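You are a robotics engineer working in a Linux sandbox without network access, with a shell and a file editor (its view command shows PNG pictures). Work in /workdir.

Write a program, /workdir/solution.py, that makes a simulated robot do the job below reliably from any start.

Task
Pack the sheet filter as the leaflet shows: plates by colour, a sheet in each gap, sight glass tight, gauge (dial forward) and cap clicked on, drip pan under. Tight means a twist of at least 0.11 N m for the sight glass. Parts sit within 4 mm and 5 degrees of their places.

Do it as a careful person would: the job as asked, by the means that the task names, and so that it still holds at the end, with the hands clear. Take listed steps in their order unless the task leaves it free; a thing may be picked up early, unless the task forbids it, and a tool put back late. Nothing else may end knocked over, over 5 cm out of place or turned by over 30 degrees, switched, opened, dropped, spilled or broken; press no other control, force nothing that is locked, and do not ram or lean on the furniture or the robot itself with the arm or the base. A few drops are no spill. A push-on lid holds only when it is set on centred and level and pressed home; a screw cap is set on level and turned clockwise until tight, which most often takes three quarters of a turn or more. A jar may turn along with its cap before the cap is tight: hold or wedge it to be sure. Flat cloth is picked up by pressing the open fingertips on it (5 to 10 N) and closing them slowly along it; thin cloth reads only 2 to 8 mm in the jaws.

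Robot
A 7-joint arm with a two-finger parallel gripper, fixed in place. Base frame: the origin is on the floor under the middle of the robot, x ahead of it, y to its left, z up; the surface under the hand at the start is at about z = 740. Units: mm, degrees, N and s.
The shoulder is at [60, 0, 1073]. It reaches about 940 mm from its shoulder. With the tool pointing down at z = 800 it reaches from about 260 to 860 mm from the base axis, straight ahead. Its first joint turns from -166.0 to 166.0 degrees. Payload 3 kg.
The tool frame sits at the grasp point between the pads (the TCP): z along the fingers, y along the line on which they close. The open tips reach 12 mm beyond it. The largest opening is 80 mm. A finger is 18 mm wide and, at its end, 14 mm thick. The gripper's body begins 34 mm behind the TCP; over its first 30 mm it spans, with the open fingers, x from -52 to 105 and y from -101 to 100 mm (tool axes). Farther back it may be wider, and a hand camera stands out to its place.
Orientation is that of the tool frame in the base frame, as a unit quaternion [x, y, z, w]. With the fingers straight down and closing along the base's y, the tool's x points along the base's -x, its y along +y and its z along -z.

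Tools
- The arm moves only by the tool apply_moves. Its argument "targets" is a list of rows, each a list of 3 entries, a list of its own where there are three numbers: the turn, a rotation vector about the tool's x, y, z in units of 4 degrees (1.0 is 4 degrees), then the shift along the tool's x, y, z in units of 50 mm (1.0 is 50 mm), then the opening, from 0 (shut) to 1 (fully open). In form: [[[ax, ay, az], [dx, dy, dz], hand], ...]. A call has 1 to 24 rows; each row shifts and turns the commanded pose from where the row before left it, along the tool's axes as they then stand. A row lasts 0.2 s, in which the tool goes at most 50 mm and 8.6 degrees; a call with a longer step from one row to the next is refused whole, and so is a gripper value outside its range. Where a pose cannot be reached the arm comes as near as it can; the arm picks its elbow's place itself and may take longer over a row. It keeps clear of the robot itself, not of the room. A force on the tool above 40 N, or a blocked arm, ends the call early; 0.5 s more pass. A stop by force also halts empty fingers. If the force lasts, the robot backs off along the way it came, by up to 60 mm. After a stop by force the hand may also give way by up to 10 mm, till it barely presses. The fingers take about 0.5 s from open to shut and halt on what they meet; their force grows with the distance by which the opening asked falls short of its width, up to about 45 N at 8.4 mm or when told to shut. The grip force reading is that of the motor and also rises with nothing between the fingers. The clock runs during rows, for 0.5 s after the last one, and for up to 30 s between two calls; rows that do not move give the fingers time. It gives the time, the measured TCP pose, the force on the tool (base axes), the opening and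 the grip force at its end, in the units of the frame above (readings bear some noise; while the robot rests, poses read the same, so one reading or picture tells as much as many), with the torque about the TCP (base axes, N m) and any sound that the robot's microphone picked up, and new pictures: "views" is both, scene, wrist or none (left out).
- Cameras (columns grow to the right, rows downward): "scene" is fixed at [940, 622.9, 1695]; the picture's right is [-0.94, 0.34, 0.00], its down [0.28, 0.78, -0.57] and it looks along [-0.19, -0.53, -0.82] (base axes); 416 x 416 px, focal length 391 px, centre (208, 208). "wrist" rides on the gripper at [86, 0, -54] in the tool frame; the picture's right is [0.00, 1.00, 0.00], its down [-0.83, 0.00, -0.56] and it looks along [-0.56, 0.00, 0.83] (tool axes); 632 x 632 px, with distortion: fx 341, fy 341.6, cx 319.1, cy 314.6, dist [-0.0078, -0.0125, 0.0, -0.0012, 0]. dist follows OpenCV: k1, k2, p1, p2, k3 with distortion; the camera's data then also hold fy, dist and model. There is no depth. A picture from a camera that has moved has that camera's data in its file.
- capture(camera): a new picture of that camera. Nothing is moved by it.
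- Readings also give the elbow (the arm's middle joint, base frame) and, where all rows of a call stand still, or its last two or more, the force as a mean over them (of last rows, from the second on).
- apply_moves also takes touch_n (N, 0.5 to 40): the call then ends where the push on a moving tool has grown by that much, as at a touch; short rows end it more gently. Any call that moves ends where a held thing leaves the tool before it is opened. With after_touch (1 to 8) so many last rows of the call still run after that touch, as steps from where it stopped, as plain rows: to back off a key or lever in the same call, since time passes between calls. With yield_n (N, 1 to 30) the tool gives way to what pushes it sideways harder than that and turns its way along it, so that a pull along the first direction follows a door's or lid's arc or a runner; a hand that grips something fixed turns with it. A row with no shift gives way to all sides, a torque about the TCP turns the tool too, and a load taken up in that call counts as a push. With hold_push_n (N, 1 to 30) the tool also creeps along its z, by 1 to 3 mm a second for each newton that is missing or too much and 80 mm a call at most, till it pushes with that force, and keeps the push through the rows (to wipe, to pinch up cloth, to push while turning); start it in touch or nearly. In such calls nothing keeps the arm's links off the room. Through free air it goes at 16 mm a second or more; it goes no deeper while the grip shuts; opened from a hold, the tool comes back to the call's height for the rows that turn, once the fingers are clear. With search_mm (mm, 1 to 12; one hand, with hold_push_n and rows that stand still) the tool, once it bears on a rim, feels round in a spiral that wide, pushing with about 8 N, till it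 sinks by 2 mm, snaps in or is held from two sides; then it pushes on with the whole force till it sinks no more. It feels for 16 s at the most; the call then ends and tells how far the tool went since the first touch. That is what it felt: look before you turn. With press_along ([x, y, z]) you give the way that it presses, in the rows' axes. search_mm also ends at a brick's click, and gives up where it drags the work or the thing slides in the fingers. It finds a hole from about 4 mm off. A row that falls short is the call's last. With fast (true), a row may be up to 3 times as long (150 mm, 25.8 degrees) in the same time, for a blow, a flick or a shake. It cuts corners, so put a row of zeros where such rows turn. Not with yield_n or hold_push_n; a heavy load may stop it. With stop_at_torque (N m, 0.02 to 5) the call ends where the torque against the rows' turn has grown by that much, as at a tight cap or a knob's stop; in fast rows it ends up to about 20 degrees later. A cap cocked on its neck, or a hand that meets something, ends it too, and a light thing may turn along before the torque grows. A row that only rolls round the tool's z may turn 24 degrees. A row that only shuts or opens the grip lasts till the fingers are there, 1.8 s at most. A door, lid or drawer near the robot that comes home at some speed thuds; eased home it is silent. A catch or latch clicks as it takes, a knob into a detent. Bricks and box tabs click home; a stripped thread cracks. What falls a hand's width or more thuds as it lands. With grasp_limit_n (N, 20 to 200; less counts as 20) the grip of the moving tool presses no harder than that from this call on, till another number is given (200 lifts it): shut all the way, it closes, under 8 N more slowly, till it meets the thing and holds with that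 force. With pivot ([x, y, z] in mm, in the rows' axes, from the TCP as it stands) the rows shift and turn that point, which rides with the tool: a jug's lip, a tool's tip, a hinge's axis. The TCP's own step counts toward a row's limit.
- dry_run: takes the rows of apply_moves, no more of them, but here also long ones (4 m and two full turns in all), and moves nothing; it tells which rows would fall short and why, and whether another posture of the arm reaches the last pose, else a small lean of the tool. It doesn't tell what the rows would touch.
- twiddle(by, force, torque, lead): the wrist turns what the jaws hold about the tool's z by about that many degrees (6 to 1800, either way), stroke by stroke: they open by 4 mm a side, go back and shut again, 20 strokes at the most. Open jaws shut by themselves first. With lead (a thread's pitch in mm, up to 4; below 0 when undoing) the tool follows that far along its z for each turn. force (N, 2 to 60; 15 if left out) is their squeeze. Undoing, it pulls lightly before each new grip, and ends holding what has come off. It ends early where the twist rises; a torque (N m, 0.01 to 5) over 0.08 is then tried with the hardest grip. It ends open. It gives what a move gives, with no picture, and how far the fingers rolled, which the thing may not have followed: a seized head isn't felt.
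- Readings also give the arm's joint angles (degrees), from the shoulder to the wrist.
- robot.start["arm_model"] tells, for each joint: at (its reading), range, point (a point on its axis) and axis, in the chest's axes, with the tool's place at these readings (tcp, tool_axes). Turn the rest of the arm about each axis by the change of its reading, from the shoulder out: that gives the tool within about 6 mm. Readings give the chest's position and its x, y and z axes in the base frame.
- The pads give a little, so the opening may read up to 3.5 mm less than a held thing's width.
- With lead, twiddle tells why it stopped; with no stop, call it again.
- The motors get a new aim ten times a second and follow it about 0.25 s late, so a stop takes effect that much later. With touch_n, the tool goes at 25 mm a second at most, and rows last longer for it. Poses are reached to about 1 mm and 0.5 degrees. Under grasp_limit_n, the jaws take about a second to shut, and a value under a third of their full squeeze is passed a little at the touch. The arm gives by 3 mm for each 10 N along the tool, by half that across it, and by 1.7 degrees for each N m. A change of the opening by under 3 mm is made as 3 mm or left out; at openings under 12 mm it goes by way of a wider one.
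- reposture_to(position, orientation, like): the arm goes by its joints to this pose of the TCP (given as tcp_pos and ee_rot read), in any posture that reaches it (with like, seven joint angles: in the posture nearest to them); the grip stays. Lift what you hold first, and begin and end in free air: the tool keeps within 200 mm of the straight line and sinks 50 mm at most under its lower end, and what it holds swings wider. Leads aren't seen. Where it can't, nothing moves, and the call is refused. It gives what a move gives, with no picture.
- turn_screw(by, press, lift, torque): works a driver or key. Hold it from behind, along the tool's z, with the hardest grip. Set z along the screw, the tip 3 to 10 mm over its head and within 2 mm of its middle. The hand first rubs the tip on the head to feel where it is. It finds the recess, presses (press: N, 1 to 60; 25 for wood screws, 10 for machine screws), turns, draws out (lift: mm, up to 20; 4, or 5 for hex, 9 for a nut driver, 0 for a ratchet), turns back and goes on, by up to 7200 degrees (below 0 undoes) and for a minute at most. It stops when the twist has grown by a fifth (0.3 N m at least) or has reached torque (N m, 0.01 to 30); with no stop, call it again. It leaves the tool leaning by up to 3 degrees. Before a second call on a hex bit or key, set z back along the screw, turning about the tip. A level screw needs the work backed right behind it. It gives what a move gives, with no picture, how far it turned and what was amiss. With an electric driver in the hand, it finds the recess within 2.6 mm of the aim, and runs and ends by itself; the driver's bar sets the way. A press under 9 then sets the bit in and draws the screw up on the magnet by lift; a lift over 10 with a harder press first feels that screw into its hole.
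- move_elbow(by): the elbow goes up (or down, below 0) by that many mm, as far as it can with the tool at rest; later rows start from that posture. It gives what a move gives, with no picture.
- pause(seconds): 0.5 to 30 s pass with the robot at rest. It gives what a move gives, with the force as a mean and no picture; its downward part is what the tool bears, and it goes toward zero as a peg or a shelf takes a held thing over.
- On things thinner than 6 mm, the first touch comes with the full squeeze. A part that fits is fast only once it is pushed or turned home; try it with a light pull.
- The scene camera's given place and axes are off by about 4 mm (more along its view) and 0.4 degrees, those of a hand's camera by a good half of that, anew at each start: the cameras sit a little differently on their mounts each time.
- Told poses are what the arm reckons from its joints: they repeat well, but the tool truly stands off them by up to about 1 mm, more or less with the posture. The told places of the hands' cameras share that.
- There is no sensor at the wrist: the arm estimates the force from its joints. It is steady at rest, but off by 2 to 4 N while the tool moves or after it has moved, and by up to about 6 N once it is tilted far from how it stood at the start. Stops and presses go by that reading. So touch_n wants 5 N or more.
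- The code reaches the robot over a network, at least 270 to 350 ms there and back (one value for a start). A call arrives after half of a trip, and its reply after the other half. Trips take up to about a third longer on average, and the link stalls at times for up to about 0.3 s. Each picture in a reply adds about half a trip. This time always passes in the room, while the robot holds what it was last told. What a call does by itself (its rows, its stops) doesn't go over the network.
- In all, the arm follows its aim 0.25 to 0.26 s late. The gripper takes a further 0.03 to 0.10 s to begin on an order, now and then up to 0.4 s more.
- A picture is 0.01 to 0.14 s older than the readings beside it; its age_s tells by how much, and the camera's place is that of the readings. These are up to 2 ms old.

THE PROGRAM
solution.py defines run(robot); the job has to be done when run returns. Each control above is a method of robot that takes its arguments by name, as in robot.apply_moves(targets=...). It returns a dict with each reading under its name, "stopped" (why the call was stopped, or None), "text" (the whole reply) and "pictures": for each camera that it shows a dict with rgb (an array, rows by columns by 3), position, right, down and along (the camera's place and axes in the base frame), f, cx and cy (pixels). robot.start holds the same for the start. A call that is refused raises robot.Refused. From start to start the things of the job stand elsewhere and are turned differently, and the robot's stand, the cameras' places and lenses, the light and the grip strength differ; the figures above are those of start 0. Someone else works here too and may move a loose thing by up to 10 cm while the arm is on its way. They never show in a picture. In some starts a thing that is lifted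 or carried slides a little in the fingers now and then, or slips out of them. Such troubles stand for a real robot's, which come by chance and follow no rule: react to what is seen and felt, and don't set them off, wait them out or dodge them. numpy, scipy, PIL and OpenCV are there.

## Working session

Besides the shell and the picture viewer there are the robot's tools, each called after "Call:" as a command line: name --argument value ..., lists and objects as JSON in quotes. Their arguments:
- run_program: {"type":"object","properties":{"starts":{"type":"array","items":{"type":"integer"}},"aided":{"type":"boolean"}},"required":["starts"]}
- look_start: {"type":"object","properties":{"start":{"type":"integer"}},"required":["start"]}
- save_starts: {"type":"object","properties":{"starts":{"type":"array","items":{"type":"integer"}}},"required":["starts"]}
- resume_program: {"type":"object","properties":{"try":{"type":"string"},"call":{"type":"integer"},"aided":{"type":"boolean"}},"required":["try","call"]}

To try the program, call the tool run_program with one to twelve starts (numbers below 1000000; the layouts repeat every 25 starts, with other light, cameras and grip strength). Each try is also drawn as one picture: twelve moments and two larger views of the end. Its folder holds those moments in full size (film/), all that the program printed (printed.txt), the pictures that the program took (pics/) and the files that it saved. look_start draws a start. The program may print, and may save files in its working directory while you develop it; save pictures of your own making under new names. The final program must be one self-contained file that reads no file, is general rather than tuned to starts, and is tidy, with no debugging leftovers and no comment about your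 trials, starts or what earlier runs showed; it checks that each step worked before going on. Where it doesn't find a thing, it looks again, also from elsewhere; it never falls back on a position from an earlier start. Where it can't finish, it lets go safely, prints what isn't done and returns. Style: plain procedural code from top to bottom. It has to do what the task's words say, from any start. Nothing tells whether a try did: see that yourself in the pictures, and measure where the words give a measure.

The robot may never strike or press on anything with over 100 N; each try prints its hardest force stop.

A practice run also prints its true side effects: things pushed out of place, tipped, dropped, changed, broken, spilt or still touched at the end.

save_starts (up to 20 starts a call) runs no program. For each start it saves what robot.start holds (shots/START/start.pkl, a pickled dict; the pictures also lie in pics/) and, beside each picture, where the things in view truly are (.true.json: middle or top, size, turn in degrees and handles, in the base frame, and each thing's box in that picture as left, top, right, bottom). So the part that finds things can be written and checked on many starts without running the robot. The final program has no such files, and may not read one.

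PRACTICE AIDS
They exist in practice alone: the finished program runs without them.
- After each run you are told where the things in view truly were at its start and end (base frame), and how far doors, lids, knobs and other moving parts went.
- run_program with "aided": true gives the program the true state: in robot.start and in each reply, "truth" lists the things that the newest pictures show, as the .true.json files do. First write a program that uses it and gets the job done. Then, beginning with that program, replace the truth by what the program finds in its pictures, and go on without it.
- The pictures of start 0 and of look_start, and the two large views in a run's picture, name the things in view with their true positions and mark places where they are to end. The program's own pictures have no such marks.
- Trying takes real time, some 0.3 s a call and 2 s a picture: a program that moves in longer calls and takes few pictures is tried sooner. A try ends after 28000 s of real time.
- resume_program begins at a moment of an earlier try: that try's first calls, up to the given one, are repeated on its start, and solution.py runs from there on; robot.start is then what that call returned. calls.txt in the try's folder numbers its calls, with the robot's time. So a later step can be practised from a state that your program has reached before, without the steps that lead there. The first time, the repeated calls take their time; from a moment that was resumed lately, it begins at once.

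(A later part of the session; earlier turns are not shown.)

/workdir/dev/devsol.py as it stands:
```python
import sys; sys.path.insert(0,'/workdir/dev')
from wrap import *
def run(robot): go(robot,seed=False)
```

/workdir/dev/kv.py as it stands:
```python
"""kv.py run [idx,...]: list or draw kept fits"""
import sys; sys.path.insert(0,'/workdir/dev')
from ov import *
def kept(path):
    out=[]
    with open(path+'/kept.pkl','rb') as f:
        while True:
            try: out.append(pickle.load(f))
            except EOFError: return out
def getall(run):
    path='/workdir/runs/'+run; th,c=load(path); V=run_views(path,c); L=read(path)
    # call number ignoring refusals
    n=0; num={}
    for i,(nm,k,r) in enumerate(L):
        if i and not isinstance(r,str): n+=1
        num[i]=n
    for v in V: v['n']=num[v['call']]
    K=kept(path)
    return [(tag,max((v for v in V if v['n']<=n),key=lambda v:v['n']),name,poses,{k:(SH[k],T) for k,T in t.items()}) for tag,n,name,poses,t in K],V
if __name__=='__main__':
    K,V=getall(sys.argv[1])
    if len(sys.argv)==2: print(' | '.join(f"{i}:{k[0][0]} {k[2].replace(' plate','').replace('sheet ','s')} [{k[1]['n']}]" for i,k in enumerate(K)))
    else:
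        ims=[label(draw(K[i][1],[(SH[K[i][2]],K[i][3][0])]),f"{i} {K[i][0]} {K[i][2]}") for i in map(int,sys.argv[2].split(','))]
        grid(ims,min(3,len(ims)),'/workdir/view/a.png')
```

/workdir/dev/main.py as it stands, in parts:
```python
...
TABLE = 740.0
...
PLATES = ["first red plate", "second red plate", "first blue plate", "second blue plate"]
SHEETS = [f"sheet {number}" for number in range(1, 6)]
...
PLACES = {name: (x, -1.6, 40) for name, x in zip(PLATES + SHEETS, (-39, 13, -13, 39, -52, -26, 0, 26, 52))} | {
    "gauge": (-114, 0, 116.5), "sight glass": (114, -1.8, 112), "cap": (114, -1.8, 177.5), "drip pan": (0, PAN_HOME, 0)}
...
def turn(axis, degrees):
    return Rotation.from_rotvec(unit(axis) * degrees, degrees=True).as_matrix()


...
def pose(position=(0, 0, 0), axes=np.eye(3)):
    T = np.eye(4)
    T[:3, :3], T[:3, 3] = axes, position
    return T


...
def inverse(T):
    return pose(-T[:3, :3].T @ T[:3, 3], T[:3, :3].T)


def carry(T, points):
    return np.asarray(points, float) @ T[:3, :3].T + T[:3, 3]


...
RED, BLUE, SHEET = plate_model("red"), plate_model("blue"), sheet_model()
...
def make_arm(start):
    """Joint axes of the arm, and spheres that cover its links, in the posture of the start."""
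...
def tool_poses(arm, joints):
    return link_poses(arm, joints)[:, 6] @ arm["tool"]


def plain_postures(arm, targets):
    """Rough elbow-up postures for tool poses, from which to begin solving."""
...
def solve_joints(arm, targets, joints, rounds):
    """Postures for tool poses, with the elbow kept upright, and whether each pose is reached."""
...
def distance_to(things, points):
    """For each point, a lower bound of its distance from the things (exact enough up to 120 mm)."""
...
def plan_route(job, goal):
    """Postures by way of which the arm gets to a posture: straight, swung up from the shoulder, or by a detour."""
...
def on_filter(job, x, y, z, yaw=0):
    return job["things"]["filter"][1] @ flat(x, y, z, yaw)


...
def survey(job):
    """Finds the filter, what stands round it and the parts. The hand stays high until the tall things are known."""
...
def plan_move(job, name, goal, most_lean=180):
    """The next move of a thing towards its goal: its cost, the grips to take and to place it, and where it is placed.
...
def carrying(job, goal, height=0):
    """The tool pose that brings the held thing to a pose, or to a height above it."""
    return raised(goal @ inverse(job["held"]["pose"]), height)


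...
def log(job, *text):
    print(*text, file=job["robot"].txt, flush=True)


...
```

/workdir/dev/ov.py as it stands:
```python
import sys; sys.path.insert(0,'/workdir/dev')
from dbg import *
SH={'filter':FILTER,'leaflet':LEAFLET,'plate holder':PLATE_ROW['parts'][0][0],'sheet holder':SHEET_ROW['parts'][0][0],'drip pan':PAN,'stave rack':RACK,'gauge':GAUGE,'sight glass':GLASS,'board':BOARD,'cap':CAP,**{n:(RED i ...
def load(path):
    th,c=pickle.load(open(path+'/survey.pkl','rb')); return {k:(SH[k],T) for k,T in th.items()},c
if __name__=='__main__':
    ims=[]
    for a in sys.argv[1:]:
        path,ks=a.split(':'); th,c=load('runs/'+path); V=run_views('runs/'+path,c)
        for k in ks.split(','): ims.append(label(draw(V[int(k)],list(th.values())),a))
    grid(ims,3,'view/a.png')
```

```bash
cd /workdir; cat > /tmp/f13.py <<'EOF'
import sys; sys.path.insert(0,'/workdir/dev')
import time,glob,os
from main import *
import ov,pickle,main
from rec import read
main.log=lambda job,*t:None
latest={}
for d in sorted(glob.glob('/workdir/runs/0[2-5]*')):
    if os.path.exists(d+'/survey.pkl') and os.path.exists(d+'/log.pkl') and d.split('start')[-1].isdigit(): latest[int(d.split('start')[-1])%25]=d
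for lay,d in sorted(latest.items()):
    with open(d+'/log.pkl','rb') as f: start=pickle.load(f)[2]
    out=[]
    for sag in (0,45):
        SHEET['sag']=sag
        th=pickle.load(open(d+'/survey.pkl','rb'))[0]
        job=dict(arm=make_arm(start),things={k:(ov.SH[k],T) for k,T in th.items()},homes={},floor=TABLE,held=None,hindered=[],left=[],reply=dict(start))
        for n in PLATES: job['things'][n]=job['things'][n][0],on_filter(job,*PLACES[n])
        row=[]
        for n in SHEETS:
            job['held']=None; goal=on_filter(job,*PLACES[n])
            c,take,place,target=plan_move(job,n,goal,40)
            if np.isinf(c): row.append('inf'); job['things'][n]=SHEET,goal; continue
            T=job['things'].pop(n)[1]; job['held']=dict(shape=SHEET,pose=inverse(take['pose']))
            a,b=carrying(job,T,140),carrying(job,goal,140+sag)
            j,ok=solve_joints(job['arm'],np.array([a,b]),plain_postures(job['arm'],np.array([a,b])),30)
            job['reply']=dict(start,**{'joint angles':j[0],'grip_width':3.4})
            r=[j[0]]+plan_route(job,j[1]); J=np.vstack([np.linspace(p,q,40) for p,q in zip(r,r[1:])])
            pts=carry(job['held']['pose'],SHEET['at']); worst=99
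            for ang in (-16,16):
                P=carry(pose(20*Z,turn(Y,ang)),pts); W=np.einsum('nij,kj->nki',tool_poses(job['arm'],J)[:,:3,:3],P)+tool_poses(job['arm'],J)[:,None,:3,3]
                worst=min(worst,distance_to(list(job['things'].values()),W.reshape(-1,3)).min())
            row.append(f"{c:.0f}/{take['drop']}/{len(r)-1}/{worst:.0f}")
            job['things'][n]=SHEET,goal
        out.append(' '.join(row))
    print(lay,' || '.join(out),flush=True)
EOF
python3 /tmp/f13.py
```

```text
0 61/16/1/-5 61/16/2/-3 61/16/2/1 62/16/2/1 40/16/2/1 || 61/16/1/24 61/16/2/24 61/16/2/24 62/16/3/24 40/16/3/24
1 64/16/1/-3 63/16/2/-3 63/16/2/-3 63/16/2/-2 45/16/3/-1 || 64/16/2/24 63/16/3/24 63/16/3/24 63/16/3/24 45/16/3/24
2 89/8/2/0 89/8/2/-3 62/16/2/-2 62/16/2/-2 41/16/2/-3 || 89/8/2/19 89/8/3/18 62/16/3/24 62/16/2/24 41/16/2/24
3 62/16/1/-6 62/16/2/-3 62/16/2/-3 62/16/2/-3 41/16/3/-3 || 62/16/3/24 62/16/3/24 62/16/3/24 62/16/3/24 41/16/3/24
4 62/16/1/-5 62/16/2/-3 62/16/2/1 62/16/2/1 41/16/2/1 || 62/16/2/24 62/16/3/24 62/16/3/24 62/16/3/24 41/16/3/24
5 62/16/1/-7 62/16/2/-1 62/16/2/0 62/16/2/0 41/16/2/-0 || 62/16/3/24 62/16/3/24 62/16/2/24 62/16/2/24 41/16/3/24
6 62/16/2/1 62/16/2/-5 62/16/3/-3 62/16/3/-3 40/16/3/-3 || 62/16/3/14 62/16/3/24 62/16/3/24 62/16/3/24 40/16/3/24
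7 63/16/1/-5 63/16/2/-2 63/16/2/-2 63/16/3/-1 55/16/3/-3 || 63/16/2/24 63/16/3/24 63/16/3/24 63/16/3/24 55/16/3/24
8 62/16/2/1 62/16/2/1 62/16/2/-3 62/16/2/-3 41/16/2/-3 || 62/16/2/24 62/16/3/24 62/16/3/24 62/16/3/24 41/16/3/24
9 62/16/1/-10 62/16/2/-2 62/16/2/-2 62/16/2/-2 40/16/2/-3 || 62/16/3/24 62/16/3/24 62/16/3/24 62/16/2/24 40/16/2/24
10 63/16/1/-4 63/16/2/-2 63/16/2/-2 63/16/2/-2 44/16/3/-2 || 63/16/2/24 63/16/3/24 63/16/3/24 63/16/3/24 44/16/3/24
11 62/16/1/-5 62/16/2/-2 62/16/2/-2 64/16/3/1 85/16/3/-3 || 62/16/2/24 62/16/3/24 62/16/3/24 64/16/3/24 85/16/3/23
12 62/16/1/-3 62/16/2/-3 61/16/2/-3 61/16/2/-3 46/16/2/-3 || 62/16/2/24 62/16/3/24 61/16/3/24 61/16/3/24 46/16/3/24
13 62/16/1/-10 62/16/2/-4 62/16/2/-5 62/16/3/-3 41/16/3/-1 || 62/16/2/22 62/16/3/24 62/16/2/24 62/16/3/24 41/16/3/24
14 62/16/1/-4 62/16/2/-2 62/16/2/-2 62/16/2/-2 40/16/3/-3 || 62/16/2/24 62/16/3/24 62/16/3/24 62/16/3/24 40/16/3/24
15 89/8/1/-2 86/8/2/-3 62/16/2/-3 62/16/2/0 40/16/2/-0 || 89/8/3/24 86/8/3/24 62/16/2/24 62/16/2/24 40/16/3/24
16 62/16/1/-3 62/16/2/-3 62/16/2/-3 62/16/2/-3 40/16/2/-3 || 62/16/2/24 62/16/3/24 62/16/3/24 62/16/3/24 40/16/3/24
17 62/16/1/-2 62/16/2/-3 62/16/2/-3 62/16/2/-3 41/16/2/-3 || 62/16/2/24 62/16/3/24 62/16/3/24 62/16/3/24 41/16/2/24
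18 61/16/1/-5 61/16/2/-3 61/16/2/-3 62/16/3/-3 46/16/2/-3 || 61/16/2/24 61/16/3/24 61/16/3/24 62/16/3/24 46/16/3/13
19 62/16/1/-7 62/16/2/-3 62/16/2/-2 62/16/2/-3 40/16/2/-3 || 62/16/2/24 62/16/2/24 62/16/2/24 62/16/3/24 40/16/3/24
20 62/16/1/-5 62/16/2/-2 62/16/2/-2 63/16/2/-2 48/16/2/-3 || 62/16/2/24 62/16/3/24 62/16/3/24 63/16/3/24 48/16/3/24
21 62/16/1/-3 62/16/2/-2 63/16/2/-2 63/16/2/-2 45/16/3/-2 || 62/16/2/24 62/16/3/24 63/16/3/24 63/16/3/24 45/16/3/24
22 61/16/1/-7 61/16/2/-2 62/16/2/-1 62/16/2/-2 40/16/2/-0 || 61/16/2/24 61/16/2/24 62/16/2/24 62/16/3/24 40/16/3/24
23 95/8/1/-9 82/16/2/-2 81/16/2/-3 78/16/2/-3 60/16/2/-3 || 95/8/3/24 82/16/3/24 81/16/2/24 78/16/2/24 60/16/2/24
24 63/16/1/-6 65/16/2/-2 70/16/2/-2 75/16/3/-2 58/16/2/-3 || 63/16/3/24 65/16/3/24 70/16/3/24 75/16/3/24 58/16/3/24
```

```bash
cd /workdir; python3 - <<'EOF'
import glob,re,collections
import numpy as np
big=collections.defaultdict(list)
for f in sorted(glob.glob('runs/0*/log.txt')):
    if int(f[5:8])<37: continue
    for l in open(f):
        m=re.match(r'in hand (.*?) (\d\.\d\d) \[(.*?)\] \[(.*?)\]',l)
        if m:
            n=re.sub(r'(first|second|red|blue) | \d','',m[1]); s=np.array(m[3].split(),float); r=np.array(m[4].split(),float)
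            if (np.linalg.norm(s)>4 or np.linalg.norm(r)>5 or float(m[2])<0.4) and n not in('sheet','plate'): big[n].append(f"{f[5:-8].replace('_start',':')} {m[2]} {s.round().astype(int).tolist()} {r.round().astype(int).tolist()}")
for n,b in big.items(): print(n,len(b),'; '.join(b))
EOF
cp dev/devsol.py solution.py
```

```text
sight glass 12 037:1032 0.88 [-4, 0, 3] [0, -4, 0]; 037:1047 0.78 [-2, 0, 1] [0, 8, 0]; 037:1047 0.88 [-7, 0, 6] [0, 3, 0]; 046:1053 0.70 [-4, 0, 2] [0, -3, 0]; 046:1057 0.71 [-5, 0, 4] [0, 0, 0]; 047:1069 0.80 [-5, 0, 4] [0, 0, 0]; 047:1071 0.84 [-4, 0, 4] [0, 2, 0]; 051:1092 0.96 [-4, 0, 4] [0, 0, 0]; 052:1100 0.79 [-5, 0, 5] [0, 0, 0]; 052:1103 0.55 [-5, 0, 2] [0, -4, 0]; 052:1107 0.80 [-3, 0, 3] [0, -4, 0]; 052:1147 0.82 [-7, 0, 6] [0, 3, 0]
drip pan 7 037:1039 0.88 [-1, 0, 7] [0, 0, 0]; 037:1048 0.59 [-1, 0, 0] [0, 6, 0]; 046:1057 0.85 [-3, 0, 8] [0, 1, 0]; 047:1061 0.83 [1, 0, 5] [0, -7, 0]; 047:1069 0.79 [0, 0, 5] [0, -3, 0]; 051:1091 0.95 [0, 0, 3] [0, -5, 0]; 051:1094 0.85 [0, 0, 6] [0, -5, 0]
gauge 2 047:1061 0.39 [0, 0, 3] [0, 0, 0]; 052:1147 0.53 [0, 1, 0] [6, 0, -1]
```

Call:
run_program --starts '[105,1160,1161,1162,1163,1164,1165,1166,1167,1168]'

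```text
start 105: the program ran to its end; ended at 900 s after 398 calls; force stops 0; side effects: none; picture: runs/057_start105/film.png
truly, at the start (base frame, mm): inlet plate middle [216.0, -402.0, 813.0], turned 36.0 degrees; outlet plate middle [296.0, -343.0, 813.0], turned 36.0 degrees; inlet plate middle [256.0, -372.0, 813.0], turned 36.0 degrees; outlet plate middle [337.0, -313.0, 813.0], turned 36.0 degrees; filter sheet middle [479.0, -595.0, 810.0], turned 55.0 degrees; filter sheet middle [501.0, -564.0, 810.0], turned 55.0 degrees; filter sheet middle [523.0, -533.0, 810.0], turned 55.0 degrees; filter sheet middle [545.0, -502.0, 810.0], turned 55.0 degrees; filter sheet middle [566.0, -471.0, 810.0], turned 55.0 degrees; drip pan middle [754.0, -224.0, 755.0], turned 18.0 degrees; pressure gauge middle [885.0, -96.0, 790.0], turned 40.0 degrees; sight glass middle [836.0, -37.0, 787.0], turned 40.0 degrees; vent cap middle [790.0, 16.0, 757.0], turned 40.0 degrees; leaflet middle [489.0, -34.0, 873.0], turned 50.0 degrees
truly, at the end (base frame, mm): inlet plate middle [520.0, -313.0, 843.0], turned 45.0 degrees; outlet plate middle [540.0, -296.0, 843.0], turned 45.0 degrees; inlet plate middle [557.0, -276.0, 843.0], turned 45.0 degrees; outlet plate middle [576.0, -258.0, 843.0], turned 45.0 degrees; filter sheet middle [585.0, -250.0, 840.0], turned 45.0 degrees; filter sheet middle [566.0, -267.0, 840.0], turned 45.0 degrees; filter sheet middle [548.0, -286.0, 840.0], turned 45.0 degrees; filter sheet middle [530.0, -305.0, 840.0], turned 45.0 degrees; filter sheet middle [512.0, -324.0, 840.0], turned 45.0 degrees; drip pan middle [562.0, -299.0, 755.0], turned 45.0 degrees; pressure gauge middle [466.0, -365.0, 895.0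], turned 45.0 degrees; sight glass middle [629.0, -206.0, 891.0], turned 11.0 degrees; vent cap middle [629.0, -206.0, 928.0], turned 73.0 degrees; leaflet middle [489.0, -34.0, 873.0], turned 50.0 degrees
The filter is packed.
1061 s 278 MB

start 1160: the program ran to its end; ended at 855 s after 363 calls; force stops 0; side effects: none; picture: runs/057_start1160/film.png
truly, at the start (base frame, mm): inlet plate middle [419.0, -85.0, 813.0], turned 119.0 degrees; outlet plate middle [371.0, 3.0, 813.0], turned 119.0 degrees; inlet plate middle [395.0, -41.0, 813.0], turned 119.0 degrees; outlet plate middle [347.0, 47.0, 813.0], turned 119.0 degrees; filter sheet middle [717.0, -220.0, 810.0], turned 111.0 degrees; filter sheet middle [704.0, -184.0, 810.0], turned 111.0 degrees; filter sheet middle [691.0, -149.0, 810.0], turned 111.0 degrees; filter sheet middle [677.0, -113.0, 810.0], turned 111.0 degrees; filter sheet middle [664.0, -78.0, 810.0], turned 111.0 degrees; drip pan middle [656.0, 376.0, 755.0], turned 93.0 degrees; pressure gauge middle [759.0, 483.0, 790.0], turned 77.0 degrees; sight glass middle [683.0, 500.0, 787.0], turned 77.0 degrees; vent cap middle [612.0, 534.0, 757.0], turned 41.0 degrees; leaflet middle [368.0, 326.0, 873.0], turned 95.0 degrees; plate holder middle [383.0, -19.0, 753.0], turned 119.0 degrees
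truly, at the end (base frame, mm): inlet plate middle [589.0, 96.0, 843.0], turned 90.0 degrees; outlet plate middle [590.0, 121.0, 843.0], turned 90.0 degrees; inlet plate middle [590.0, 148.0, 843.0], turned 90.0 degrees; outlet plate middle [592.0, 173.0, 843.0], turned 90.0 degrees; filter sheet middle [590.0, 83.0, 840.0], turned 90.0 degrees; filter sheet middle [591.0, 108.0, 840.0], turned 90.0 degrees; filter sheet middle [590.0, 134.0, 840.0], turned 90.0 degrees; filter sheet middle [590.0, 160.0, 840.0], turned 90.0 degrees; filter sheet middle [590.0, 187.0, 840.0], turned 90.0 degrees; drip pan middle [609.0, 136.0, 755.0], turned 90.0 degrees; pressure gauge middle [588.0, 21.0, 895.0], turned 90.0 degrees; sight glass middle [590.0, 249.0, 891.0], turned -148.0 degrees; vent cap middle [590.0, 249.0, 928.0], turned 161.0 degrees; leaflet middle [368.0, 326.0, 873.0], turned 95.0 degrees; plate holder middle [383.0, -19.0, 753.0], turned 119.0 degrees
The filter is packed.
1061 s 270 MB

start 1161: the program ran to its end; ended at 1509 s after 697 calls; force stops 0; side effects: none; picture: runs/057_start1161/film.png
truly, at the start (base frame, mm): inlet plate middle [342.0, -487.0, 813.0], turned 74.0 degrees; outlet plate middle [370.0, -391.0, 813.0], turned 74.0 degrees; inlet plate middle [356.0, -439.0, 813.0], turned 74.0 degrees; outlet plate middle [384.0, -343.0, 813.0], turned 74.0 degrees; filter sheet middle [523.0, -641.0, 810.0], turned 61.0 degrees; filter sheet middle [541.0, -608.0, 810.0], turned 61.0 degrees; filter sheet middle [560.0, -575.0, 810.0], turned 61.0 degrees; filter sheet middle [578.0, -542.0, 810.0], turned 61.0 degrees; filter sheet middle [597.0, -508.0, 810.0], turned 61.0 degrees; drip pan middle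 [866.0, -295.0, 755.0], turned 40.0 degrees; pressure gauge middle [899.0, -193.0, 756.0], turned 15.0 degrees; sight glass middle [900.0, -103.0, 787.0], turned 26.0 degrees; vent cap middle [860.0, -58.0, 757.0], turned -53.0 degrees; plate holder middle [363.0, -415.0, 753.0], turned 74.0 degrees
truly, at the end (base frame, mm): inlet plate middle [592.0, -384.0, 843.0], turned 45.0 degrees; outlet plate middle [608.0, -365.0, 843.0], turned 45.0 degrees; inlet plate middle [628.0, -347.0, 843.0], turned 45.0 degrees; outlet plate middle [646.0, -329.0, 843.0], turned 45.0 degrees; filter sheet middle [582.0, -394.0, 840.0], turned 45.0 degrees; filter sheet middle [600.0, -375.0, 840.0], turned 45.0 degrees; filter sheet middle [619.0, -357.0, 840.0], turned 45.0 degrees; filter sheet middle [637.0, -338.0, 840.0], turned 45.0 degrees; filter sheet middle [655.0, -320.0, 840.0], turned 45.0 degrees; drip pan middle [633.0, -371.0, 755.0], turned 45.0 degrees; pressure gauge middle [537.0, -436.0, 895.0], turned 45.0 degrees; sight glass middle [699.0, -276.0, 891.0], turned 54.0 degrees; vent cap middle [699.0, -276.0, 928.0], turned -56.0 degrees
The filter is packed.
1391 s 270 MB

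start 1162: the program ran to its end; ended at 813 s after 370 calls; force stops 0; side effects: none; picture: runs/057_start1162/film.png
truly, at the start (base frame, mm): inlet plate middle [90.0, -528.0, 813.0], turned 27.0 degrees; outlet plate middle [179.0, -483.0, 813.0], turned 27.0 degrees; inlet plate middle [135.0, -506.0, 813.0], turned 27.0 degrees; outlet plate middle [224.0, -461.0, 813.0], turned 27.0 degrees; filter sheet middle [377.0, -728.0, 810.0], turned 34.0 degrees; filter sheet middle [408.0, -707.0, 810.0], turned 34.0 degrees; filter sheet middle [440.0, -686.0, 810.0], turned 34.0 degrees; filter sheet middle [472.0, -665.0, 810.0], turned 34.0 degrees; filter sheet middle [503.0, -644.0, 810.0], turned 34.0 degrees; drip pan middle [609.0, -314.0, 755.0], turned -92.0 degrees; pressure gauge middle [861.0, -276.0, 790.0], turned 62.0 degrees; sight glass middle [792.0, -241.0, 787.0], turned 62.0 degrees; vent cap middle [730.0, -209.0, 757.0], turned 62.0 degrees; plate holder middle [157.0, -494.0, 753.0], turned 27.0 degrees; sheet holder middle [440.0, -686.0, 757.0], turned 34.0 degrees
truly, at the end (base frame, mm): inlet plate middle [450.0, -454.0, 843.0], turned 45.0 degrees; outlet plate middle [468.0, -437.0, 843.0], turned 45.0 degrees; inlet plate middle [486.0, -418.0, 843.0], turned 45.0 degrees; outlet plate middle [504.0, -399.0, 843.0], turned 45.0 degrees; filter sheet middle [441.0, -464.0, 840.0], turned 45.0 degrees; filter sheet middle [460.0, -446.0, 841.0], turned 45.0 degrees; filter sheet middle [478.0, -427.0, 840.0], turned 45.0 degrees; filter sheet middle [496.0, -409.0, 840.0], turned 45.0 degrees; filter sheet middle [515.0, -391.0, 840.0], turned 45.0 degrees; drip pan middle [490.0, -441.0, 755.0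], turned 45.0 degrees; pressure gauge middle [395.0, -507.0, 895.0], turned 45.0 degrees; sight glass middle [558.0, -347.0, 891.0], turned -1.0 degrees; vent cap middle [558.0, -347.0, 928.0], turned 28.0 degrees; plate holder middle [157.0, -494.0, 753.0], turned 27.0 degrees
The filter is packed.
965 s 274 MB

start 1163: the program ran to its end; ended at 909 s after 411 calls; force stops 0; side effects: none; picture: runs/057_start1163/film.png
truly, at the start (base frame, mm): inlet plate middle [418.0, -135.0, 813.0], turned 92.0 degrees; outlet plate middle [414.0, -35.0, 813.0], turned 92.0 degrees; inlet plate middle [416.0, -85.0, 813.0], turned 92.0 degrees; outlet plate middle [412.0, 15.0, 813.0], turned 92.0 degrees; filter sheet middle [673.0, -37.0, 810.0], turned 95.0 degrees; filter sheet middle [670.0, 1.0, 810.0], turned 95.0 degrees; filter sheet middle [667.0, 39.0, 810.0], turned 95.0 degrees; filter sheet middle [664.0, 77.0, 810.0], turned 95.0 degrees; filter sheet middle [661.0, 115.0, 810.0], turned 95.0 degrees; drip pan middle [612.0, 413.0, 755.0], turned 73.0 degrees; pressure gauge middle [605.0, 571.0, 790.0], turned 80.0 degrees; sight glass middle [551.0, 594.0, 764.0], turned -51.0 degrees; vent cap middle [477.0, 609.0, 757.0], turned -135.0 degrees; leaflet middle [295.0, 380.0, 873.0], turned 91.0 degrees
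truly, at the end (base frame, mm): inlet plate middle [540.0, 197.0, 843.0], turned 90.0 degrees; outlet plate middle [541.0, 222.0, 843.0], turned 90.0 degrees; inlet plate middle [539.0, 249.0, 843.0], turned 90.0 degrees; outlet plate middle [541.0, 274.0, 843.0], turned 90.0 degrees; filter sheet middle [539.0, 287.0, 840.0], turned 90.0 degrees; filter sheet middle [541.0, 261.0, 840.0], turned 90.0 degrees; filter sheet middle [539.0, 236.0, 840.0], turned 90.0 degrees; filter sheet middle [541.0, 209.0, 840.0], turned 90.0 degrees; filter sheet middle [540.0, 183.0, 840.0], turned 90.0 degrees; drip pan middle [560.0, 236.0, 755.0], turned 90.0 degrees; pressure gauge middle [538.0, 121.0, 895.0], turned 90.0 degrees; sight glass middle [540.0, 349.0, 891.0], turned -93.0 degrees; vent cap middle [540.0, 349.0, 928.0], turned 166.0 degrees; leaflet middle [295.0, 380.0, 873.0], turned 91.0 degrees
The filter is packed.
1092 s 276 MB

start 1164: the program ran to its end; ended at 1035 s after 442 calls; force stops 0; side effects: none; picture: runs/057_start1164/film.png
truly, at the start (base frame, mm): inlet plate middle [223.0, -420.0, 813.0], turned 30.0 degrees; outlet plate middle [309.0, -370.0, 813.0], turned 30.0 degrees; inlet plate middle [266.0, -395.0, 813.0], turned 30.0 degrees; outlet plate middle [353.0, -345.0, 813.0], turned 30.0 degrees; filter sheet middle [430.0, -619.0, 810.0], turned 46.0 degrees; filter sheet middle [456.0, -592.0, 810.0], turned 46.0 degrees; filter sheet middle [483.0, -564.0, 810.0], turned 46.0 degrees; filter sheet middle [509.0, -537.0, 810.0], turned 46.0 degrees; filter sheet middle [535.0, -509.0, 810.0], turned 46.0 degrees; drip pan middle [756.0, -258.0, 755.0], turned 10.0 degrees; pressure gauge middle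 [946.0, -122.0, 759.0], turned -128.0 degrees; sight glass middle [890.0, -96.0, 787.0], turned 44.0 degrees; vent cap middle [845.0, -32.0, 757.0], turned 74.0 degrees; plate holder middle [288.0, -383.0, 753.0], turned 30.0 degrees
truly, at the end (base frame, mm): inlet plate middle [520.0, -314.0, 843.0], turned 45.0 degrees; outlet plate middle [540.0, -297.0, 843.0], turned 45.0 degrees; inlet plate middle [558.0, -278.0, 843.0], turned 45.0 degrees; outlet plate middle [577.0, -260.0, 843.0], turned 45.0 degrees; filter sheet middle [585.0, -249.0, 840.0], turned 45.0 degrees; filter sheet middle [567.0, -268.0, 840.0], turned 45.0 degrees; filter sheet middle [548.0, -286.0, 840.0], turned 45.0 degrees; filter sheet middle [530.0, -305.0, 840.0], turned 45.0 degrees; filter sheet middle [512.0, -323.0, 840.0], turned 45.0 degrees; drip pan middle [562.0, -299.0, 755.0], turned 45.0 degrees; pressure gauge middle [466.0, -365.0, 895.0], turned 45.0 degrees; sight glass middle [629.0, -206.0, 891.0], turned -35.0 degrees; vent cap middle [629.0, -206.0, 928.0], turned 106.0 degrees; plate holder middle [288.0, -383.0, 753.0], turned 30.0 degrees
The filter is packed.
1104 s 270 MB

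start 1165: the program ran to its end; ended at 794 s after 352 calls; force stops 0; side effects: none; picture: runs/057_start1165/film.png
truly, at the start (base frame, mm): inlet plate middle [512.0, -281.0, 813.0], turned 68.0 degrees; outlet plate middle [549.0, -188.0, 813.0], turned 68.0 degrees; inlet plate middle [531.0, -235.0, 813.0], turned 68.0 degrees; outlet plate middle [568.0, -142.0, 813.0], turned 68.0 degrees; filter sheet middle [756.0, -219.0, 810.0], turned 62.0 degrees; filter sheet middle [773.0, -185.0, 810.0], turned 62.0 degrees; filter sheet middle [791.0, -152.0, 810.0], turned 62.0 degrees; filter sheet middle [809.0, -118.0, 810.0], turned 62.0 degrees; filter sheet middle [826.0, -84.0, 810.0], turned 62.0 degrees; drip pan middle [678.0, 262.0, 755.0], turned 87.0 degrees; pressure gauge middle [706.0, 371.0, 790.0], turned 82.0 degrees; sight glass middle [630.0, 382.0, 787.0], turned 82.0 degrees; vent cap middle [560.0, 393.0, 757.0], turned 82.0 degrees; leaflet middle [405.0, 230.0, 873.0], turned 92.0 degrees; oak stave middle [602.0, 531.0, 800.0], turned 90.0 degrees; oak stave middle [602.0, 573.0, 800.0], turned 90.0 degrees
truly, at the end (base frame, mm): inlet plate middle [640.0, -3.0, 843.0], turned 90.0 degrees; outlet plate middle [640.0, 22.0, 843.0], turned 90.0 degrees; inlet plate middle [639.0, 49.0, 843.0], turned 90.0 degrees; outlet plate middle [640.0, 74.0, 843.0], turned 90.0 degrees; filter sheet middle [640.0, 87.0, 840.0], turned 90.0 degrees; filter sheet middle [639.0, 61.0, 840.0], turned 90.0 degrees; filter sheet middle [639.0, 35.0, 840.0], turned 90.0 degrees; filter sheet middle [640.0, 9.0, 840.0], turned 90.0 degrees; filter sheet middle [640.0, -17.0, 840.0], turned 90.0 degrees; drip pan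 middle [658.0, 34.0, 755.0], turned 91.0 degrees; pressure gauge middle [638.0, -79.0, 895.0], turned 90.0 degrees; sight glass middle [640.0, 149.0, 891.0], turned -138.0 degrees; vent cap middle [640.0, 149.0, 928.0], turned 30.0 degrees; leaflet middle [405.0, 230.0, 873.0], turned 92.0 degrees
The filter is packed.
969 s 268 MB

start 1166: the program ran to its end; ended at 869 s after 409 calls; force stops 0; side effects: none; picture: runs/057_start1166/film.png
truly, at the start (base frame, mm): inlet plate middle [463.0, -428.0, 813.0], turned 123.0 degrees; outlet plate middle [409.0, -343.0, 813.0], turned 123.0 degrees; inlet plate middle [436.0, -385.0, 813.0], turned 123.0 degrees; outlet plate middle [383.0, -301.0, 813.0], turned 123.0 degrees; filter sheet middle [677.0, -490.0, 810.0], turned 67.0 degrees; filter sheet middle [692.0, -455.0, 810.0], turned 67.0 degrees; filter sheet middle [707.0, -420.0, 810.0], turned 67.0 degrees; filter sheet middle [721.0, -385.0, 810.0], turned 67.0 degrees; filter sheet middle [736.0, -350.0, 810.0], turned 67.0 degrees; drip pan middle [681.0, 106.0, 755.0], turned -76.0 degrees; pressure gauge middle [675.0, 288.0, 790.0], turned 97.0 degrees; sight glass middle [599.0, 279.0, 787.0], turned 97.0 degrees; vent cap middle [534.0, 258.0, 757.0], turned -40.0 degrees; leaflet middle [377.0, 147.0, 873.0], turned 90.0 degrees
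truly, at the end (base frame, mm): inlet plate middle [588.0, -153.0, 843.0], turned 90.0 degrees; outlet plate middle [589.0, -128.0, 843.0], turned 90.0 degrees; inlet plate middle [589.0, -101.0, 843.0], turned 90.0 degrees; outlet plate middle [589.0, -76.0, 843.0], turned 90.0 degrees; filter sheet middle [590.0, -168.0, 840.0], turned 90.0 degrees; filter sheet middle [589.0, -141.0, 840.0], turned 90.0 degrees; filter sheet middle [590.0, -115.0, 840.0], turned 90.0 degrees; filter sheet middle [590.0, -89.0, 840.0], turned 90.0 degrees; filter sheet middle [589.0, -62.0, 840.0], turned 90.0 degrees; drip pan middle [609.0, -115.0, 755.0], turned 90.0 degrees; pressure gauge middle [588.0, -229.0, 895.0], turned 90.0 degrees; sight glass middle [590.0, -1.0, 891.0], turned 81.0 degrees; vent cap middle [590.0, -1.0, 928.0], turned -116.0 degrees
The filter is packed.
1042 s 276 MB

start 1167: the program ran to its end; ended at 871 s after 396 calls; force stops 0; side effects: none; picture: runs/057_start1167/film.png
truly, at the start (base frame, mm): inlet plate middle [512.0, -290.0, 813.0], turned 91.0 degrees; outlet plate middle [510.0, -190.0, 813.0], turned 91.0 degrees; inlet plate middle [511.0, -240.0, 813.0], turned 91.0 degrees; outlet plate middle [510.0, -140.0, 813.0], turned 91.0 degrees; filter sheet middle [836.0, -253.0, 810.0], turned 91.0 degrees; filter sheet middle [835.0, -215.0, 810.0], turned 91.0 degrees; filter sheet middle [834.0, -177.0, 810.0], turned 91.0 degrees; filter sheet middle [834.0, -139.0, 810.0], turned 91.0 degrees; filter sheet middle [833.0, -101.0, 810.0], turned 91.0 degrees; drip pan middle [722.0, 257.0, 755.0], turned 94.0 degrees; pressure gauge middle [694.0, 375.0, 790.0], turned 75.0 degrees; sight glass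 middle [600.0, 386.0, 763.0], turned -106.0 degrees; vent cap middle [553.0, 414.0, 757.0], turned 75.0 degrees; leaflet middle [399.0, 246.0, 873.0], turned 91.0 degrees; fittings board middle [625.0, 394.0, 752.0], turned 75.0 degrees; oak stave middle [602.0, 531.0, 800.0], turned 90.0 degrees
truly, at the end (base frame, mm): inlet plate middle [639.0, -3.0, 843.0], turned 90.0 degrees; outlet plate middle [638.0, 22.0, 843.0], turned 90.0 degrees; inlet plate middle [639.0, 49.0, 843.0], turned 90.0 degrees; outlet plate middle [640.0, 74.0, 843.0], turned 90.0 degrees; filter sheet middle [640.0, -17.0, 840.0], turned 90.0 degrees; filter sheet middle [639.0, 10.0, 840.0], turned 90.0 degrees; filter sheet middle [639.0, 34.0, 840.0], turned 90.0 degrees; filter sheet middle [640.0, 61.0, 840.0], turned 90.0 degrees; filter sheet middle [640.0, 88.0, 840.0], turned 90.0 degrees; drip pan middle [658.0, 35.0, 755.0], turned 90.0 degrees; pressure gauge middle [638.0, -79.0, 895.0], turned 90.0 degrees; sight glass middle [640.0, 149.0, 891.0], turned -46.0 degrees; vent cap middle [640.0, 149.0, 928.0], turned 111.0 degrees; leaflet middle [399.0, 246.0, 873.0], turned 91.0 degrees
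The filter is packed.
1049 s 276 MB

start 1168: the program ran to its end; ended at 946 s after 418 calls; force stops 0; side effects: none; picture: runs/057_start1168/film.png
truly, at the start (base frame, mm): inlet plate middle [115.0, -517.0, 813.0], turned 41.0 degrees; outlet plate middle [190.0, -452.0, 813.0], turned 41.0 degrees; inlet plate middle [152.0, -484.0, 813.0], turned 41.0 degrees; outlet plate middle [228.0, -419.0, 813.0], turned 41.0 degrees; filter sheet middle [381.0, -603.0, 810.0], turned 25.0 degrees; filter sheet middle [415.0, -588.0, 810.0], turned 25.0 degrees; filter sheet middle [450.0, -572.0, 810.0], turned 25.0 degrees; filter sheet middle [484.0, -556.0, 810.0], turned 25.0 degrees; filter sheet middle [519.0, -540.0, 810.0], turned 25.0 degrees; drip pan middle [628.0, -243.0, 755.0], turned 73.0 degrees; pressure gauge middle [775.0, -116.0, 759.0], turned -95.0 degrees; sight glass middle [722.0, -104.0, 787.0], turned 59.0 degrees; vent cap middle [643.0, -62.0, 757.0], turned -173.0 degrees; plate holder middle [171.0, -468.0, 753.0], turned 41.0 degrees
truly, at the end (base frame, mm): inlet plate middle [449.0, -384.0, 843.0], turned 45.0 degrees; outlet plate middle [467.0, -366.0, 843.0], turned 45.0 degrees; inlet plate middle [486.0, -348.0, 843.0], turned 45.0 degrees; outlet plate middle [504.0, -330.0, 843.0], turned 45.0 degrees; filter sheet middle [440.0, -395.0, 840.0], turned 45.0 degrees; filter sheet middle [458.0, -375.0, 840.0], turned 45.0 degrees; filter sheet middle [476.0, -358.0, 840.0], turned 45.0 degrees; filter sheet middle [495.0, -340.0, 840.0], turned 45.0 degrees; filter sheet middle [513.0, -322.0, 840.0], turned 45.0 degrees; drip pan middle [491.0, -371.0, 755.0], turned 45.0 degrees;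 pressure gauge middle [395.0, -436.0, 895.0], turned 45.0 degrees; sight glass middle [558.0, -276.0, 891.0], turned 10.0 degrees; vent cap middle [558.0, -276.0, 928.0], turned 151.0 degrees; plate holder middle [171.0, -468.0, 753.0], turned 41.0 degrees
The filter is packed.
1056 s 271 MB
```

```bash
cd /workdir; for d in runs/057_*; do echo "== $d: $(grep -c '^room' $d/log.txt) room; $(grep -c '^stroke' $d/log.txt) strokes"; grep -E "TROUBLE|no snap" $d/log.txt | sort | uniq -c | cut -c1-150; grep -E "^in hand (sheet|first|second)" $d/log.txt | python3 -c "
import sys,re,numpy as np
for l in sys.stdin:
    m=re.match(r'in hand (.*?) (\d\.\d\d) \[(.*?)\] \[(.*?)\]',l); s=np.array(m[3].split(),float); r=np.array(m[4].split(),float)
    if np.linalg.norm(s)>3 or np.linalg.norm(r)>3 or float(m[2])<.5: print('   ',l.strip())"; done; grep -v "^  \[" runs/057_start1161/log.txt | sed -n '/took sheet 5/,$p' | grep -v "^confirm\|^off\|^dial" | cut -c1-130 | head -80
```

```text
== runs/057_start105: 0 room; 3 strokes
      2 TROUBLE the second blue plate slipped out of the fingers
    in hand sheet 2 0.93 [ 5.   0.1 20.8] [-0.2 15.4  0.1]
== runs/057_start1160: 0 room; 3 strokes
== runs/057_start1161: 11 room; 16 strokes
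      1 TROUBLE the first red plate slipped out of the fingers
== runs/057_start1162: 1 room; 3 strokes
== runs/057_start1163: 0 room; 3 strokes
== runs/057_start1164: 1 room; 3 strokes
== runs/057_start1165: 0 room; 3 strokes
== runs/057_start1166: 0 room; 2 strokes
      1 TROUBLE the sheet 2 doesn't go down
    in hand sheet 2 0.85 [1.  0.1 3.9] [-0.  16.3  0.1]
    in hand sheet 2 0.91 [1.8 0.  5.6] [-0.1  8.7  0.2]
    in hand sheet 2 0.88 [ 4.5 -0.1 11.1] [ 0.  -1.2 -0.2]
== runs/057_start1167: 0 room; 3 strokes
== runs/057_start1168: 1 room; 3 strokes
      1 TROUBLE the arm was stopped on its way (the held thing left the tool; the commanded pose is now the measured one)
took sheet 5 lean 0 drop 16 o24
in hand sheet 5 0.98 [-0.2 -0.   0.2] [-0. -0. -0.]
set down left 0.0 over 15.2
plan drip pan: direct inf best 340 of 55 here 6 there 3
took drip pan lean 0 drop 0 o22
in hand drip pan 0.74 [-0.4 -0.   0.2] [-0.2  0.1  0.1]
set down left 0.0 over -0.3
plan drip pan: direct inf best 185 of 28 here 66 there 3
took drip pan lean 0 drop 0 o22
in hand drip pan 0.97 [-0.  0.  0.] [-0.1  0.1 -0.1]
set down left 0.0 over 0.1
plan drip pan: direct 80 best 80 of 1 here 165 there 3
took drip pan lean 4 drop 0 o22
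in hand drip pan 0.90 [-0.9 -0.1  1. ] [-0.  -0.  -0.1]
set down left 0.0 over -0.4
plan gauge: direct inf best inf of 1 here 0 there 221
room: drag ['gauge'] [-28.  28.   0.] lean 45
gauge 0.56 [304.5 -27.8  11.6] yaw -28.2 tilt 90.2
plan gauge: direct inf best inf of 1 here 0 there 221
room: drag ['gauge'] [-28.  28.   0.] lean 15
plan gauge: direct inf best 288 of 193 here 48 there 221
took gauge lean 100 drop 0 o64
in hand gauge 0.41 [ 0.3  0.  -0. ] [ 0.1 -0.3  0.4]
set down left 0.0 over 0.2
plan gauge: direct 152 best 152 of 193 here 117 there 221
took gauge lean 50 drop 0 o64
in hand gauge 0.45 [1.3 0.6 2. ] [ 1.9  0.  -2.2]
touches at 11.2
in hand gauge 0.70 [ 1. -0. -0.] [-0.1  0.3 -0. ]
in hand gauge 0.75 [ 0.1  0.  -0.1] [-0.   0.5  0. ]
touches at 1.6
plan sight glass: direct inf best 100 of 52 here 8 there 1
took sight glass lean 30 drop 0 o52
in hand sight glass 0.68 [ 0.5 -0.   0.5] [-0.1 -1.1  0. ]
set down left 0.0 over 0.3
plan sight glass: direct 9 best 9 of 1 here 8 there 1
took sight glass lean 0 drop 0 o52
in hand sight glass 0.58 [ 0.3 -0.3  0.6] [-0.1 -0.6 -0. ]
touches at 4.8
plan cap: direct 97 best 97 of 1 here 4 there 9
took cap lean 30 drop 0 o42
in hand cap 0.86 [-0.3  0.   0.1] [ 0.   0.7 -0. ]
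touches at 3.4
stroke -179 to -167 grip [-25.  40.  15.] lean 0 o6.0
room: drag ['drip pan'] [ 0. 12.  0.] lean 0
stroke -169 to -160 grip [-50.  23.  16.] lean 0 o22
stroke -160 to -145 grip [-25.  20.  15.] lean 0 o6.0
room: drag ['drip pan'] [ 0. 15.  0.] lean 0
stroke -152 to -137 grip [-25.  12.  15.] lean 0 o6.0
room: drag ['drip pan'] [-0. 15.  0.] lean 0
stroke -146 to -131 grip [-25.   4.  15.] lean 0 o6.0
room: drag ['drip pan'] [-0. 15.  0.] lean 0
stroke -138 to -120 grip [-25.  -4.  15.] lean 0 o6.0
room: drag ['drip pan'] [-0. 18.  0.] lean 0
stroke -130 to -112 grip [-25. -12.  15.] lean 0 o6.0
room: drag ['drip pan'] [-0. 18.  0.] lean 0
stroke -117 to -111 grip [-50. -26.  16.] lean 0 o22
stroke -112 to -106 grip [-50. -33.  16.] lean 0 o22
stroke -106 to -80 grip [-12. -80.  42.] lean 15 o6.0
room: drag ['drip pan'] [ 0. 27.  0.] lean 15
stroke -81 to -61 grip [-12. -86.  41.] lean 8 o6.0
room: drag ['drip pan'] [ 1. 20.  0.] lean 8
stroke -61 to -44 grip [-12. -92.  41.] lean 4 o6.0
room: drag ['drip pan'] [ 0. 17.  0.] lean 4
stroke -44 to -29 grip [-22. -99.  28.] lean 0.0 o30
stroke -29 to -26 grip [ -7. -99.  18.] lean 0.0 o0
stroke -26 to -23 grip [ -7. -99.  18.] lean 0.0 o0
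stroke -22 to -20 grip [  0. -99.  18.] lean 0.0 o0
```

```bash
cd /workdir; sed -n '/took sheet 2/,/took sheet 3/p' runs/057_start1166/log.txt | sed 's/q \[.*\]//; s/mean force.*//; s/the commanded.*//' | cut -c1-170 | head -70;  python3 dev/kv.py 057_start1166 | tr '|' '\n' | grep s2 | tr '\n' '|'
```

```text
took sheet 2 lean 10 drop 16 o24
  [128] 281.1 apply n8  [665.3, -444.0, 994.4] F [-0.8, -1.0, -0.1] w 3.5 26.9 
  [129] 282.4 repos n0  [668.1, -446.4, 1047.3] F [-0.6, -0.2, -0.5] w 3.5 27.6 
  [130] 284.8 repos n0  [560.1, -140.6, 1105.7] F [-1.3, -1.1, -0.4] w 3.2 27.3 
  [131] 285.9 repos n0  [561.5, -140.7, 1069.4] F [-0.6, -1.0, 0.2] w 3.2 26.4 
  [132] capture wrist
in hand sheet 2 0.85 [1.  0.1 3.9] [-0.  16.3  0.1]
  [133] 288.7 apply n3  [561.0, -141.2, 1028.3] F [-1.5, -1.1, 1.2] w 3.2 26.7 
  [134] 289.7 apply n1  [560.9, -141.2, 1020.6] F [-1.0, -1.5, 1.2] w 3.2 27.0 
  [135] 292.1 apply n12 {'touch_n': 8} [560.6, -141.5, 992.2] F [-0.1, -2.1, 2.5] w 3.2 27.3  stopped in row 4: the force on the tool changed by as much as was asked; 
  [136] 293.1 apply n1  [561.2, -140.6, 995.7] F [-0.8, -2.1, 0.4] w 3.2 26.6 
  [137] 294.6 apply n10 {'touch_n': 8} [561.9, -140.5, 991.6] F [-0.7, -0.7, 0.8] w 3.2 27.2  stopped in row 2: the force on the tool changed by as much as was asked; 
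set down left 90.4 over 103.3
  [138] 295.8 apply n2  [559.3, -141.5, 1028.5] F [-0.8, -1.3, -0.3] w 3.2 26.4 
  [139] capture wrist
in hand sheet 2 0.91 [1.8 0.  5.6] [-0.1  8.7  0.2]
  [140] 298.4 apply n2  [558.1, -140.4, 1034.1] F [-1.2, -3.0, -0.5] w 3.2 27.2 
  [141] 299.4 apply n1  [557.9, -140.6, 1026.3] F [-0.7, -2.1, 0.4] w 3.2 26.9 
  [142] 302.2 apply n13 {'touch_n': 8} [556.9, -140.7, 990.3] F [-0.8, -1.6, -1.2] w 3.2 27.1  stopped in row 5: the force on the tool changed by as much as was asked; 
  [143] 303.2 apply n1  [559.8, -139.6, 994.4] F [-0.7, -1.7, 0.0] w 3.2 26.9 
  [144] 304.6 apply n10 {'touch_n': 8} [559.6, -140.1, 990.3] F [-0.4, -1.7, 0.7] w 3.2 26.8  stopped in row 2: the force on the tool changed by as much as was asked; 
set down left 88.8 over 96.2
  [145] 305.8 apply n2  [559.7, -139.6, 1033.5] F [-1.7, -1.1, -0.3] w 3.2 26.9 
  [146] capture wrist
in hand sheet 2 0.88 [ 4.5 -0.1 11.1] [ 0.  -1.2 -0.2]
  [147] 308.2 apply n1  [556.8, -141.9, 1045.4] F [-1.1, -0.7, 1.7] w 3.2 27.0 
  [148] 309.2 apply n1  [556.8, -141.8, 1038.3] F [-0.8, -1.1, 1.4] w 3.2 27.1 
  [149] 312.4 apply n14 {'touch_n': 8} [556.6, -141.5, 990.1] F [-0.7, -1.6, 1.4] w 3.2 27.3  stopped in row 7: the force on the tool changed by as much as was asked; 
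  [150] 313.5 apply n1  [557.1, -141.9, 994.0] F [-1.0, -2.1, -0.2] w 3.2 26.9 
  [151] 314.9 apply n9 {'touch_n': 8} [556.9, -141.7, 988.9] F [-2.3, -1.8, 2.1] w 3.2 26.9  stopped in row 2: the force on the tool changed by as much as was asked; 
set down left 84.7 over 83.2
  [152] 316.1 apply n2  [556.7, -142.0, 1045.5] F [-0.5, -2.2, 0.8] w 3.2 26.8 
  [153] capture wrist
in hand sheet 2 0.74 [-0.7  0.   0.3] [-0.1 -0.1  0.4]
  [154] 318.6 apply n1  [553.9, -141.4, 1046.0] F [-0.5, -1.7, 0.2] w 3.2 27.2 
  [155] 319.6 apply n1  [554.1, -141.2, 1037.8] F [-1.3, 0.2, 0.5] w 3.2 27.0 
  [156] 322.9 apply n14 {'touch_n': 8} [554.0, -141.1, 987.8] F [-0.7, -1.2, -1.2] w 3.2 27.1  stopped in row 7: the force on the tool changed by as much as was asked; 
  [157] 323.9 apply n1  [553.9, -141.7, 992.2] F [-1.1, -1.0, -0.4] w 3.2 26.6 
  [158] 325.3 apply n9 {'touch_n': 8} [553.8, -141.1, 986.9] F [-1.1, -0.1, 1.6] w 3.2 26.8  stopped in row 2: the force on the tool changed by as much as was asked; 
set down left 82.8 over 81.3
  [159] 326.6 apply n2  [553.3, -140.9, 1045.8] F [-0.3, -1.6, 0.3] w 3.2 27.0 
  [160] capture wrist
in hand sheet 2 0.84 [-0.6 -0.1  0.7] [-0.1 -0.4  0.1]
  [161] 329.0 apply n1  [556.9, -140.6, 1045.3] F [-0.2, -1.3, 0.7] w 3.2 26.7 
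  [162] 330.0 apply n1  [557.2, -140.6, 1038.1] F [-0.6, -1.9, 0.6] w 3.2 26.6 
  [163] 333.2 apply n14 {'touch_n': 8} [557.5, -140.8, 987.4] F [-1.7, -1.5, 1.9] w 3.2 27.3  stopped in row 7: the force on the tool changed by as much as was asked; 
  [164] 334.2 apply n1  [556.6, -141.2, 991.2] F [-0.3, -2.0, 0.7] w 3.2 26.7 
  [165] 335.6 apply n9 {'touch_n': 8} [557.0, -140.5, 988.3] F [0.0, -1.3, 1.4] w 3.2 27.0  stopped in row 2: the force on the tool changed by as much as was asked; 
set down left 83.9 over 82.2
  [166] 336.9 apply n2  [556.2, -140.9, 1045.4] F [-0.9, -0.7, 0.2] w 3.2 27.3 
TROUBLE the sheet 2 doesn't go down
  [167] 338.0 apply n1  [556.5, -141.4, 1070.7] F [-0.4, -2.3, -0.7] w 3.2 27.2 
  [168] 339.2 repos n0  [555.6, -141.4, 1106.4] F [-1.6, -0.5, 0.9] w 3.2 27.2 
  [169] 341.7 repos n0  [661.9, -443.1, 1068.0] F [-1.5, 0.5, 1.7] w 3.2 26.8 
  [170] 342.8 repos n0  [659.9, -442.0, 1016.3] F [-0.7, -1.0, -0.3] w 3.2 26.6 
  [171] capture wrist
in hand sheet 2 0.88 [-2.7 -0.1  1.1] [ 0.  -1.  -0.3]
  [172] 344.9 apply n1  [656.9, -441.0, 1015.3] F [-0.2, -1.3, 0.6] w 3.2 26.9 
  [173] 345.9 apply n1  [657.2, -440.6, 1007.2] F [-0.5, -1.1, 1.3] w 3.2 26.9 
  [174] 352.1 apply n14 {'touch_n': 8} [657.3, -440.9, 875.3] F [-2.3, 0.2, 5.4] w 3.2 26.9 
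set down left 0.0 over 0.2
  [175] 353.1 apply n1  [657.4, -440.5, 875.3] F [-1.3, -0.4, 3.8] w 3.2 26.9 
  [176] 354.5 apply n2  [657.6, -440.4, 874.1] F [-1.4, -0.3, 1.6] w 13.1 0.1 
  [177] 356.2 apply n4  [633.1, -429.1, 917.0] F [-0.9, -1.2, 1.4] w 13.1 0.2 
  [178] 357.9 apply n2  [633.0, -429.4, 917.1] F [-1.2, -1.3, 1.6] w 80.0 0.0 
  [179] 360.9 repos n0  [689.0, -433.7, 986.0] F [-0.9, -1.0, 0.3] w 80.0 0.1 
  [180] capture wrist
  [181] 364.6 repos n0  [669.6, -459.1, 985.9] F [-0.8, 0.3, 0.4] w 80.0 0.2 
  [182] capture wrist
confirm2 sheet 2 moved [0.5 0.4] colour 0.83 0.94 [-340.3 -104.5   10.1] yaw -22.9 tilt 0.0
 15:c s2 [124] | 16:h s2 [132] | 17:h s2 [139] | 18:h s2 [146] | 19:h s2 [153] | 20:h s2 [160] | 21:h s2 [171] | 22:c s2 [182] | 23:c s2 [185] | 24:h s2 [193] | 25:c s2 [204] |
```

```bash
cd /workdir; python3 dev/kv.py 057_start1166 16,17,18,19,20,21
```

```text
(no output)
```

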